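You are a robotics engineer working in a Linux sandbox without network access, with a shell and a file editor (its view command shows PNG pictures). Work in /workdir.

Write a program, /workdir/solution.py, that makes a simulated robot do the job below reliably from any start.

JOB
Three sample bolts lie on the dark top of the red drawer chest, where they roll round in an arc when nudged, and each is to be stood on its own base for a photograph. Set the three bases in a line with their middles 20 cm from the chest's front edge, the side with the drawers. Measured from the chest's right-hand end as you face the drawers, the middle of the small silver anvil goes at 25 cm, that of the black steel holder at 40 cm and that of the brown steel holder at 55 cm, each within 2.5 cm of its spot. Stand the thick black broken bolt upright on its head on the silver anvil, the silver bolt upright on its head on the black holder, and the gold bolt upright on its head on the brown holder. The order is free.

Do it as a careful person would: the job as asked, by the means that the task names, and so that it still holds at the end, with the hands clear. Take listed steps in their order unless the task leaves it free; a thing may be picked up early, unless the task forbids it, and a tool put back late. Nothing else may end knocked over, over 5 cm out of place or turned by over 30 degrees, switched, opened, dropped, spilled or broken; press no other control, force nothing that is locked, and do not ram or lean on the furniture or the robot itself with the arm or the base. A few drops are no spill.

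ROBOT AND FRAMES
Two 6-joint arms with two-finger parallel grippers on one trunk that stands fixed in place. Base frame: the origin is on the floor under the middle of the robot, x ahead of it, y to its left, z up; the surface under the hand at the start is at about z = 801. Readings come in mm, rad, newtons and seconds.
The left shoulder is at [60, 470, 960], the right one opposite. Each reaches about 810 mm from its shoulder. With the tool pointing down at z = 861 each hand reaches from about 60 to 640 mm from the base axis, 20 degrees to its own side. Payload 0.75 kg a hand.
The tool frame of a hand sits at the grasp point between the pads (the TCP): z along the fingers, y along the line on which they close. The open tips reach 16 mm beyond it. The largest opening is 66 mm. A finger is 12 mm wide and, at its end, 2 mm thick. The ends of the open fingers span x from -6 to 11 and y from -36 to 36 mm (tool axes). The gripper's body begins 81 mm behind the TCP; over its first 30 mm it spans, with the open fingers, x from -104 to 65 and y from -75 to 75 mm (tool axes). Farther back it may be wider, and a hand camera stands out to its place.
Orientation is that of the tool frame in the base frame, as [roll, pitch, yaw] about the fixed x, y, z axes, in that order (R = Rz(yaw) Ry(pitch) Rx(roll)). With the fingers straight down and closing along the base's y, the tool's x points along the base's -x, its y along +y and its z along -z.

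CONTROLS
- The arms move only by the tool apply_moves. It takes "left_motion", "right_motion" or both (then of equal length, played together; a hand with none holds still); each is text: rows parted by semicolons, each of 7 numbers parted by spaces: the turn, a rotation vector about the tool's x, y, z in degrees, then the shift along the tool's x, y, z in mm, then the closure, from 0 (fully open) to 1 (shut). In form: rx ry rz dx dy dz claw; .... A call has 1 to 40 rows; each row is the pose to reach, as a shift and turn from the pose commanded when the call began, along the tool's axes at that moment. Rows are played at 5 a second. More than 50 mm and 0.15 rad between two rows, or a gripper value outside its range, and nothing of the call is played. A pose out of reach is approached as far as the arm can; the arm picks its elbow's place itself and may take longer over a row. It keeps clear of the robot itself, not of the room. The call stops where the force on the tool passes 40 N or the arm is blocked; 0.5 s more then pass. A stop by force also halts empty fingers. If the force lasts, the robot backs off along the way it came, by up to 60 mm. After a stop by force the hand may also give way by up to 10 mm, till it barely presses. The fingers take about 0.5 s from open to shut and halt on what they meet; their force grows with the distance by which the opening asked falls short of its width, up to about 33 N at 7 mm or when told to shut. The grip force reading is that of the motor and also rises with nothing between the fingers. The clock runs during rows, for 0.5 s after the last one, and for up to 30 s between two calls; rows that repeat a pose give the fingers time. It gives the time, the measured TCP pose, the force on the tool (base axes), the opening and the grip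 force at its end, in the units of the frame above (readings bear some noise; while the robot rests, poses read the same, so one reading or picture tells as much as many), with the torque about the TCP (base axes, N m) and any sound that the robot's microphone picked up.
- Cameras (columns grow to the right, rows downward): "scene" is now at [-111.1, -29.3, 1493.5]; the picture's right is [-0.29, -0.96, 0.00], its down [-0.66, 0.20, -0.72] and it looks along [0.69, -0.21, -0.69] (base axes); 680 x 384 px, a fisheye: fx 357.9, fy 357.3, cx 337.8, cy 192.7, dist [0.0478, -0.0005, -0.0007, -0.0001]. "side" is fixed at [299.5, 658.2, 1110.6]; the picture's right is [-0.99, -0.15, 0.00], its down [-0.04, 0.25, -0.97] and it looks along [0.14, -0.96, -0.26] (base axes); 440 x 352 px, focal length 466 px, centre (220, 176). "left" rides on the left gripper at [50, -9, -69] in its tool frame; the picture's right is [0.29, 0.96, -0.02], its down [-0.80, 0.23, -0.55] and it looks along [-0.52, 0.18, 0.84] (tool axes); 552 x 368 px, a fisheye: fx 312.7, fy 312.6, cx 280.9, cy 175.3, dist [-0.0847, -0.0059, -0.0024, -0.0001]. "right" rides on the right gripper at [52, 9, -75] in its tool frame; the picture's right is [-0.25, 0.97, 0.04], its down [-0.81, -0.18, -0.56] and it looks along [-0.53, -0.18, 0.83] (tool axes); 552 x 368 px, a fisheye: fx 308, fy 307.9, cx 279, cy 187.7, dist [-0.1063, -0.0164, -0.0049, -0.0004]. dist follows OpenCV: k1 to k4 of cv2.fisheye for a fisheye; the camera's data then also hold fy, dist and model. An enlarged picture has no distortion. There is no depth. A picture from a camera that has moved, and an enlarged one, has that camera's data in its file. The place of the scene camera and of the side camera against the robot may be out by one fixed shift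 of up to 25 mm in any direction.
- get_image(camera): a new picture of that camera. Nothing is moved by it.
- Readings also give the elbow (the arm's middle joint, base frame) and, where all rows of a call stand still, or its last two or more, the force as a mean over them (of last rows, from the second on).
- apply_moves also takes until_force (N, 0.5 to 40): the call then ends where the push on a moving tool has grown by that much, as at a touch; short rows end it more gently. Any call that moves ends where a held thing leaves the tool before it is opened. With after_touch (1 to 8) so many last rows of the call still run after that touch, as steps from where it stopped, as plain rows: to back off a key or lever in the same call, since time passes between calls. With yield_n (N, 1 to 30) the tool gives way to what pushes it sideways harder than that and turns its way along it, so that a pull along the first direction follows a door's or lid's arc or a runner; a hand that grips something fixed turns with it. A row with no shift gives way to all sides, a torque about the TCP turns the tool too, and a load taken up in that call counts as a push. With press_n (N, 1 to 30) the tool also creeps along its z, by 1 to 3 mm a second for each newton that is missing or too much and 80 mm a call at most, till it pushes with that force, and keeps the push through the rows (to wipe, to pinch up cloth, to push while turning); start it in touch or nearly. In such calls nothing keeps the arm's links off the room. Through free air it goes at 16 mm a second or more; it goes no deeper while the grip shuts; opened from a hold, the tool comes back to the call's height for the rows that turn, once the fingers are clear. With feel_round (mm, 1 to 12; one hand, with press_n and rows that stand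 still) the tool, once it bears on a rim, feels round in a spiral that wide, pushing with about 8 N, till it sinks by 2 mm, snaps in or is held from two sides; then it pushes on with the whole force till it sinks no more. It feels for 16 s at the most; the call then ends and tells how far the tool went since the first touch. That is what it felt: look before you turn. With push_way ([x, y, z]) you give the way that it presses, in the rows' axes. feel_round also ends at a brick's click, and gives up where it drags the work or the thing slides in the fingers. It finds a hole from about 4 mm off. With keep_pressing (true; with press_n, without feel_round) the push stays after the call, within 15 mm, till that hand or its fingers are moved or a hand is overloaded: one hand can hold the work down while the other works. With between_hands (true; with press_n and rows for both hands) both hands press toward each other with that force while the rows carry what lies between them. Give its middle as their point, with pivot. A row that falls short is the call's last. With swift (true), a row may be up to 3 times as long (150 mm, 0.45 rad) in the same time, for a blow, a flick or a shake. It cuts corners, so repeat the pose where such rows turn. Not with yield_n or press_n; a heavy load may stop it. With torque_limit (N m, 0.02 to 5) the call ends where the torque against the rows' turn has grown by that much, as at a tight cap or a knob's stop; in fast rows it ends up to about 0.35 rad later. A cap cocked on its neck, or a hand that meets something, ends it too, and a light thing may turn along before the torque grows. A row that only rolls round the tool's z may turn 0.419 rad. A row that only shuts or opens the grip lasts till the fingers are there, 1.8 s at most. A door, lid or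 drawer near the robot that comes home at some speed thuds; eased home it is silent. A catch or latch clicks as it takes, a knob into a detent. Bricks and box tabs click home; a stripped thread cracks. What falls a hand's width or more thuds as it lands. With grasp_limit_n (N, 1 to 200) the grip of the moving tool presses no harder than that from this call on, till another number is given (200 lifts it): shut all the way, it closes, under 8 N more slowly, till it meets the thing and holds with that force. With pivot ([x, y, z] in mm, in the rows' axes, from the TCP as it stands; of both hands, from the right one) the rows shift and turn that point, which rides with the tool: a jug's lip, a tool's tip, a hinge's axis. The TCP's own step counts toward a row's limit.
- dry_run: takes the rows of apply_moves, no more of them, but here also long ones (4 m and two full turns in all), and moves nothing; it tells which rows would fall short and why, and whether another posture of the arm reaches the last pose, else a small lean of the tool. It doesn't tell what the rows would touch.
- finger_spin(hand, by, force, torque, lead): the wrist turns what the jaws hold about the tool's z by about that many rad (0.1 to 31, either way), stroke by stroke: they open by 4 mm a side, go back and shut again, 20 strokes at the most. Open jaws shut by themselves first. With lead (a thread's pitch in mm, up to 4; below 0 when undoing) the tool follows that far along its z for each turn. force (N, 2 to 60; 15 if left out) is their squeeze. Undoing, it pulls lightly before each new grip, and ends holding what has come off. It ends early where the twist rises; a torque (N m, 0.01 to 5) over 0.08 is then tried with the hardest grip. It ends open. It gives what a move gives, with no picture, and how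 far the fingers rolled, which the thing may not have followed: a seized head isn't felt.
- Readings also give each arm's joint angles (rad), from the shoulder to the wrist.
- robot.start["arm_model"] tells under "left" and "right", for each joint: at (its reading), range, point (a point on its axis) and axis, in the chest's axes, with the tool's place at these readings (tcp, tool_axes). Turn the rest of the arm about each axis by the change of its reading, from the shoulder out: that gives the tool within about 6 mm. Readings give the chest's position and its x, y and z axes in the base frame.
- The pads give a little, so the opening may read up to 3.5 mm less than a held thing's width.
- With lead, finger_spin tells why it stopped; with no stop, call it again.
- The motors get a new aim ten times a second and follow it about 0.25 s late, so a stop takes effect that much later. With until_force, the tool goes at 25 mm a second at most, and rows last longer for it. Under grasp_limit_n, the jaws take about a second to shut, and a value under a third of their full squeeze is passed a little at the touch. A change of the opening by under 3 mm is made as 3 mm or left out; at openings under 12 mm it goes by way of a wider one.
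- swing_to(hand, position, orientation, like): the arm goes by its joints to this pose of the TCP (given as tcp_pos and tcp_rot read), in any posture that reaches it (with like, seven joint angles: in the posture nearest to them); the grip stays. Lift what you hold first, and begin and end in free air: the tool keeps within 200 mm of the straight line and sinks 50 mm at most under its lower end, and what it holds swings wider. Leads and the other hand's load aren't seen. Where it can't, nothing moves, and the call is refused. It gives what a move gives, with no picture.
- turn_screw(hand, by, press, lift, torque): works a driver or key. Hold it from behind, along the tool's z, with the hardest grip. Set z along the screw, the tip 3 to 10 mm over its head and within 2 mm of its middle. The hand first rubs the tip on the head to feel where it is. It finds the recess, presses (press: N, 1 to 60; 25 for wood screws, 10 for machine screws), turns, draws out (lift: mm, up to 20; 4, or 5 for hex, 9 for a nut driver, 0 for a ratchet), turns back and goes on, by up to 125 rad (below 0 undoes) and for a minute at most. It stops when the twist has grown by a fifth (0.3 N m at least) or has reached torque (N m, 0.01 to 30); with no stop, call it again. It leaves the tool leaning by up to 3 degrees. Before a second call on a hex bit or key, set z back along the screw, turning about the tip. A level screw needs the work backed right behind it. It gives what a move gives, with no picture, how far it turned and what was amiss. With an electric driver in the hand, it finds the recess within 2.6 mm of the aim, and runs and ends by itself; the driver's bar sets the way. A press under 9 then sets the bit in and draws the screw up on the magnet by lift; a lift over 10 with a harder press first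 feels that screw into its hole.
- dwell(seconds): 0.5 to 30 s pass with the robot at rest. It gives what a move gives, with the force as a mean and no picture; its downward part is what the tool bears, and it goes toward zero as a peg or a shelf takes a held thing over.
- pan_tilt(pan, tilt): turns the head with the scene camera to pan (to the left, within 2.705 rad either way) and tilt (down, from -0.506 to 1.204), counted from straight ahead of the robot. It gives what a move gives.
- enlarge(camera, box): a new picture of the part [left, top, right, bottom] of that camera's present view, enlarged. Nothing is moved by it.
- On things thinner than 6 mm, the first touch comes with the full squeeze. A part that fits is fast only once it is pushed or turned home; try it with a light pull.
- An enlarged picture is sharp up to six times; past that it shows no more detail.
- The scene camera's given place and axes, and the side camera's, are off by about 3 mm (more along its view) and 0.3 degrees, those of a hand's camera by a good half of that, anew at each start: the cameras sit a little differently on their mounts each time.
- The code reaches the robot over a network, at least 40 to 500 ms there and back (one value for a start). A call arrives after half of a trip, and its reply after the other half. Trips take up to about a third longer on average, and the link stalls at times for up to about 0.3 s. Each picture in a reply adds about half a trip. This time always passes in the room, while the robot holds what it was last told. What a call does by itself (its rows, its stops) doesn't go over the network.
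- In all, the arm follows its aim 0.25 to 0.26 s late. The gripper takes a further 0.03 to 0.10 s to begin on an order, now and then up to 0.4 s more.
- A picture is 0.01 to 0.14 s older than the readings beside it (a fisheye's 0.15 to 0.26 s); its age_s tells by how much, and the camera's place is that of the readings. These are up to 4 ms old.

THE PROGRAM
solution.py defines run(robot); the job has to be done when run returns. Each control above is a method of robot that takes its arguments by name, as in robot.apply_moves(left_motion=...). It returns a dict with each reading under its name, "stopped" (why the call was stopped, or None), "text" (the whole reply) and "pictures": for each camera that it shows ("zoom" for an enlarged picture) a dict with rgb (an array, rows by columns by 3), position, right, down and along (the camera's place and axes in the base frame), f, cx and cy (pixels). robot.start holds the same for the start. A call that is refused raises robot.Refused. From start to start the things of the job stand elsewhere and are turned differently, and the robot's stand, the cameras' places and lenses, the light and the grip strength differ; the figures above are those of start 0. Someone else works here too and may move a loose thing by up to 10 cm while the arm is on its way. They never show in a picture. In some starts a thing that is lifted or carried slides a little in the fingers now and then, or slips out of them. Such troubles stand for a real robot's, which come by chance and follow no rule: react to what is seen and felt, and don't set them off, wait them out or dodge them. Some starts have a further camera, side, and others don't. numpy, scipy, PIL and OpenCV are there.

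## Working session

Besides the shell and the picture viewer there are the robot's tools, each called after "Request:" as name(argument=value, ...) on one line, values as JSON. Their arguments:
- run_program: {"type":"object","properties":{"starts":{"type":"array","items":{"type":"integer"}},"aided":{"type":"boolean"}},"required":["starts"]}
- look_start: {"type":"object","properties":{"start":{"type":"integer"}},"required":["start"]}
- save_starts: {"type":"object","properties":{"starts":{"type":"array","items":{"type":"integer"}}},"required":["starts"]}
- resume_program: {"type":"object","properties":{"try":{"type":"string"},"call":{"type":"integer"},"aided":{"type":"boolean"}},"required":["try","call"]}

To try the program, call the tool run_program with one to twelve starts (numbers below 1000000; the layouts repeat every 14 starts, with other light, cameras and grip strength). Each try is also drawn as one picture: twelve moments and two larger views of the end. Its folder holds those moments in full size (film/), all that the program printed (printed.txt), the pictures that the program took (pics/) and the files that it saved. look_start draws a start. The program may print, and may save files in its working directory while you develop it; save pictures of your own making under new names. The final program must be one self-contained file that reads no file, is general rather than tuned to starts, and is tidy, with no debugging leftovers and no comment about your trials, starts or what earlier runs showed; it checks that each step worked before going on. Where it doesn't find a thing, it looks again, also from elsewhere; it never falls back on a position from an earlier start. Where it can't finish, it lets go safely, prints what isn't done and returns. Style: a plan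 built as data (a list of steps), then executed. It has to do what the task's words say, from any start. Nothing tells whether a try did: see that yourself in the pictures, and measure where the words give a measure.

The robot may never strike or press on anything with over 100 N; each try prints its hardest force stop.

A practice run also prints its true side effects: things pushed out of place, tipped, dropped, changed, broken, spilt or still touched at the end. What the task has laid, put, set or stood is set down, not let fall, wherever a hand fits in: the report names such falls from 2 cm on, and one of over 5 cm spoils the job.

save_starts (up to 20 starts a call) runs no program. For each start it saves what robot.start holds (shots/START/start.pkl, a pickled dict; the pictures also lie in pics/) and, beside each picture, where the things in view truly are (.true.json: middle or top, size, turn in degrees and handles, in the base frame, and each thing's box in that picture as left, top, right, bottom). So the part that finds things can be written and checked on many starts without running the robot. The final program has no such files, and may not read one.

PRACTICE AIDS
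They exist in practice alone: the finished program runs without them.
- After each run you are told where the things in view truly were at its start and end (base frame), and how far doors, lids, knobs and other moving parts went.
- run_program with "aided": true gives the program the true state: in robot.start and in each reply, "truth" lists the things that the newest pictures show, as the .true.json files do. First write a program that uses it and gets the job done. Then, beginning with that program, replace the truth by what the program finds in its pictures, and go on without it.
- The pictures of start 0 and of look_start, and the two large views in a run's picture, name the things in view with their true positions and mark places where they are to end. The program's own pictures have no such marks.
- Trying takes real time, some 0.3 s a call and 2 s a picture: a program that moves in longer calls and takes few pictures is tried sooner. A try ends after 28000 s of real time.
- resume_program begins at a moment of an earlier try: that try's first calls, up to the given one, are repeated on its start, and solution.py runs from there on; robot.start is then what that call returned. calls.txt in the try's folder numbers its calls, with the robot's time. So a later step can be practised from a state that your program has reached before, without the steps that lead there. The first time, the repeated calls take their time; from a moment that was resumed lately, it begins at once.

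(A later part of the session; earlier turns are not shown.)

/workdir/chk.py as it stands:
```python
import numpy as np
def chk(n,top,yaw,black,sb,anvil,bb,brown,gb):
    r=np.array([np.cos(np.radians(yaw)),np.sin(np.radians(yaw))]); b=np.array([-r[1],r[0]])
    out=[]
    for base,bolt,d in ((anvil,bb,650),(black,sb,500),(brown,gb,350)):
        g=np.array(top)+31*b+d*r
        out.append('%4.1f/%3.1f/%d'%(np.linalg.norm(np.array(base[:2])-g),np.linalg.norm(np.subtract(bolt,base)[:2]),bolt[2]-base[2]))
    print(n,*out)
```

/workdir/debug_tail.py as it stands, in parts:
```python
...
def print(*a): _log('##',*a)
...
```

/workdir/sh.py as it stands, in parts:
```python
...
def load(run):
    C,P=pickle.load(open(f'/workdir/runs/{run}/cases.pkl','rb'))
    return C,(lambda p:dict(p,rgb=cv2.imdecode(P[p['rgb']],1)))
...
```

```bash
cd /workdir && python - <<'E'
from chk import chk
chk(228,(500,350),-94,(501,-148,827),(500,-147,887),(493,-299,826),(495,-298,892),(511,-2,823),(512,-2,880))
chk(229,(473,357),-90,(504,-139,830),(504,-139,890),(505,-292,831),(506,-291,898),(507,7,827),(506,6,882))
chk(230,(452,339),-92,(472,-158,819),(470,-158,879),(468,-311,817),(467,-310,882),(477,-8,815),(479,-9,871))
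chk(231,(457,424),-88,(510,-72,831),(510,-71,890),(519,-223,830),(520,-221,895),(502,78,827),(503,79,883))
chk(232,(433,363),-90,(462,-140,822),(462,-141,882),(462,-288,823),(463,-289,889),(461,11,819),(462,10,874))
chk(233,(445,433),-86,(514,-62,820),(513,-61,881),(526,-211,817),(528,-209,880),(503,89,816),(502,89,873))
chk(234,(413,398),-84,(501,-94,824),(501,-95,884),(517,-243,821),(518,-242,886),(481,55,820),(481,55,877))
import glob,cv2,json,numpy as np
ims=[]
for d in sorted(glob.glob('runs/03[12]_start*')):
    f=sorted(glob.glob(d+'/film/11_*'))[0]; im=cv2.imread(f); h,w=im.shape[:2]
    c=cv2.resize(im[int(h*.25):int(h*.6),int(w*.3):int(w*.7)],(400,200),interpolation=cv2.INTER_CUBIC)
    c=np.clip(c*1.4,0,255).astype(np.uint8)
    cv2.putText(c,d[-3:],(5,20),0,0.7,(0,255,255),2); ims.append(c)
ims+=[0*ims[0]]*(15-len(ims))
cv2.imwrite('m2.png',np.vstack([np.hstack(ims[i:i+3]) for i in range(0,15,3)]))
rows=[]
for run in ('032_start231','032_start233'):
    zs=[(f,json.load(open(f))) for f in sorted(glob.glob(f'runs/{run}/pics/*_zoom.json'))]
    fmin=min(j['f'] for _,j in zs); ov=[f[:-4]+'png' for f,j in zs if j['f']<1.3*fmin]
    print(run,[o.split('/')[-1] for o in ov]); pair=[]
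    for o in (ov[0],ov[2] if len(ov)>2 else ov[-1]):
        im=cv2.imread(o); h,w=im.shape[:2]
        c=cv2.resize(im[int(h*.3):int(h*.8)],(600,300),interpolation=cv2.INTER_AREA)[20:260].copy()
        cv2.putText(c,run[-3:]+' '+o.split('/')[-1][:3],(5,20),0,0.7,(0,255,255),2); pair.append(c)
    rows.append(np.hstack(pair))
cv2.imwrite('m1.png',np.vstack(rows))
E
cmp solution.py runs/031_start221/solution.py && cmp solution.py runs/032_start234/solution.py && echo same; grep -n "^import\|^from" solution.py; grep -n "truth" solution.py
```

```text
228  7.6/2.2/66  5.8/1.4/60  4.5/1.0/57
229  1.4/1.4/67  4.0/0.0/60  3.0/1.4/55
230  7.7/1.4/65  7.5/2.0/60  7.3/2.2/56
231  8.5/2.2/65  5.3/1.0/59  3.3/1.4/56
232  2.2/1.4/66  3.6/1.0/60  3.6/1.4/55
233  5.2/2.8/63  3.6/1.4/61  4.0/1.0/57
234  5.7/1.4/65  5.3/1.0/60  1.9/0.0/57
032_start231 ['007_zoom.png', '008_zoom.png', '038_zoom.png']
032_start233 ['007_zoom.png', '008_zoom.png', '040_zoom.png', '298_zoom.png']
same
6:import functools
7:import itertools
8:from collections import Counter, namedtuple
10:import cv2
11:import numpy as np
12:from scipy import ndimage, optimize
13:from scipy.spatial import ConvexHull
14:from scipy.spatial.transform import Rotation
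```

View /workdir/m2.png

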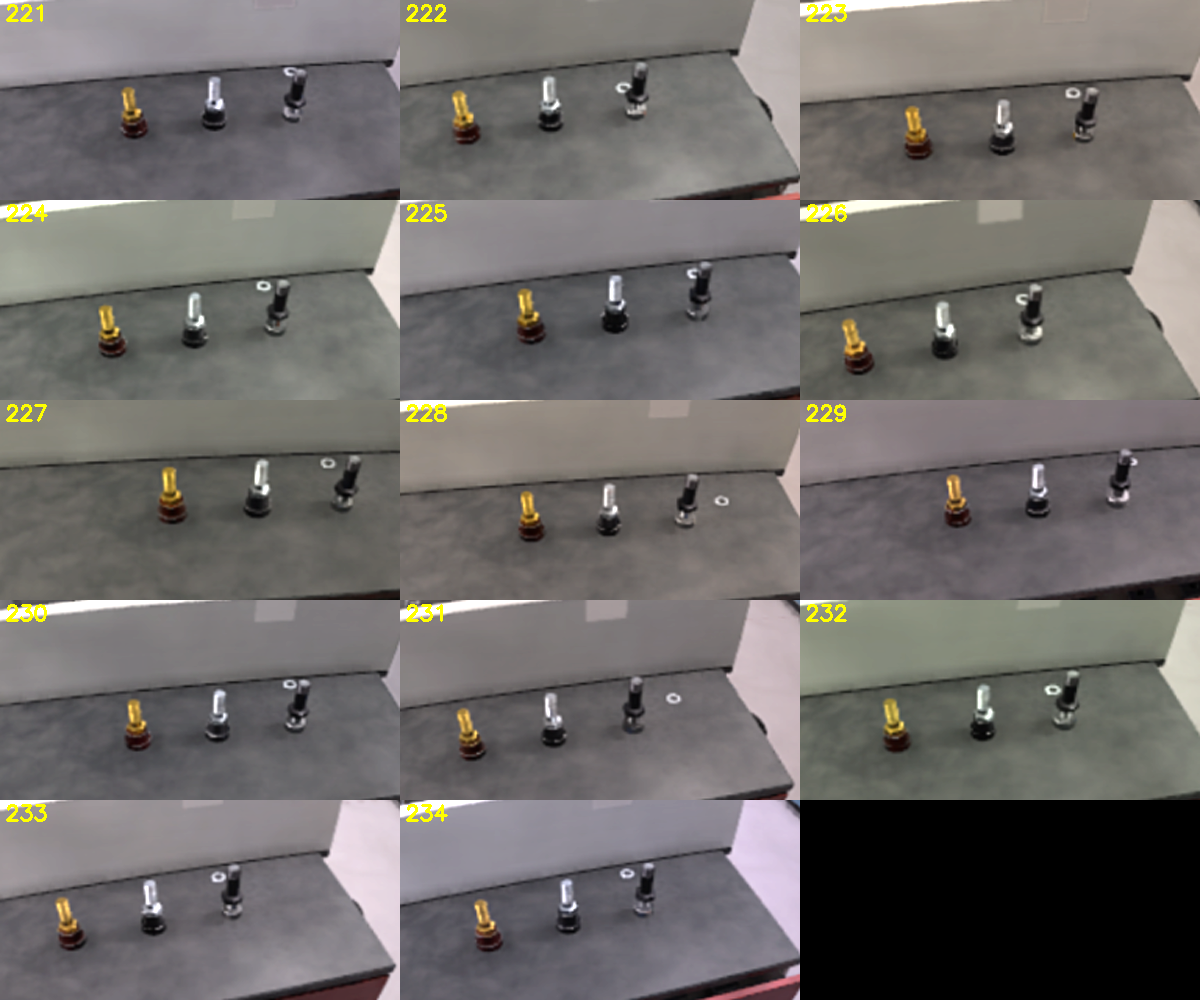

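View /workdir/m1.png

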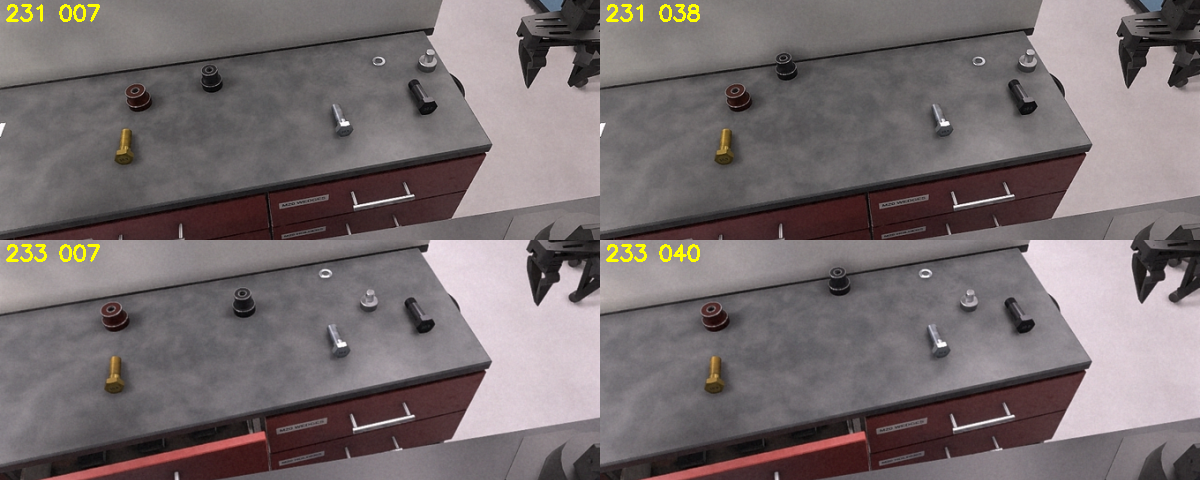

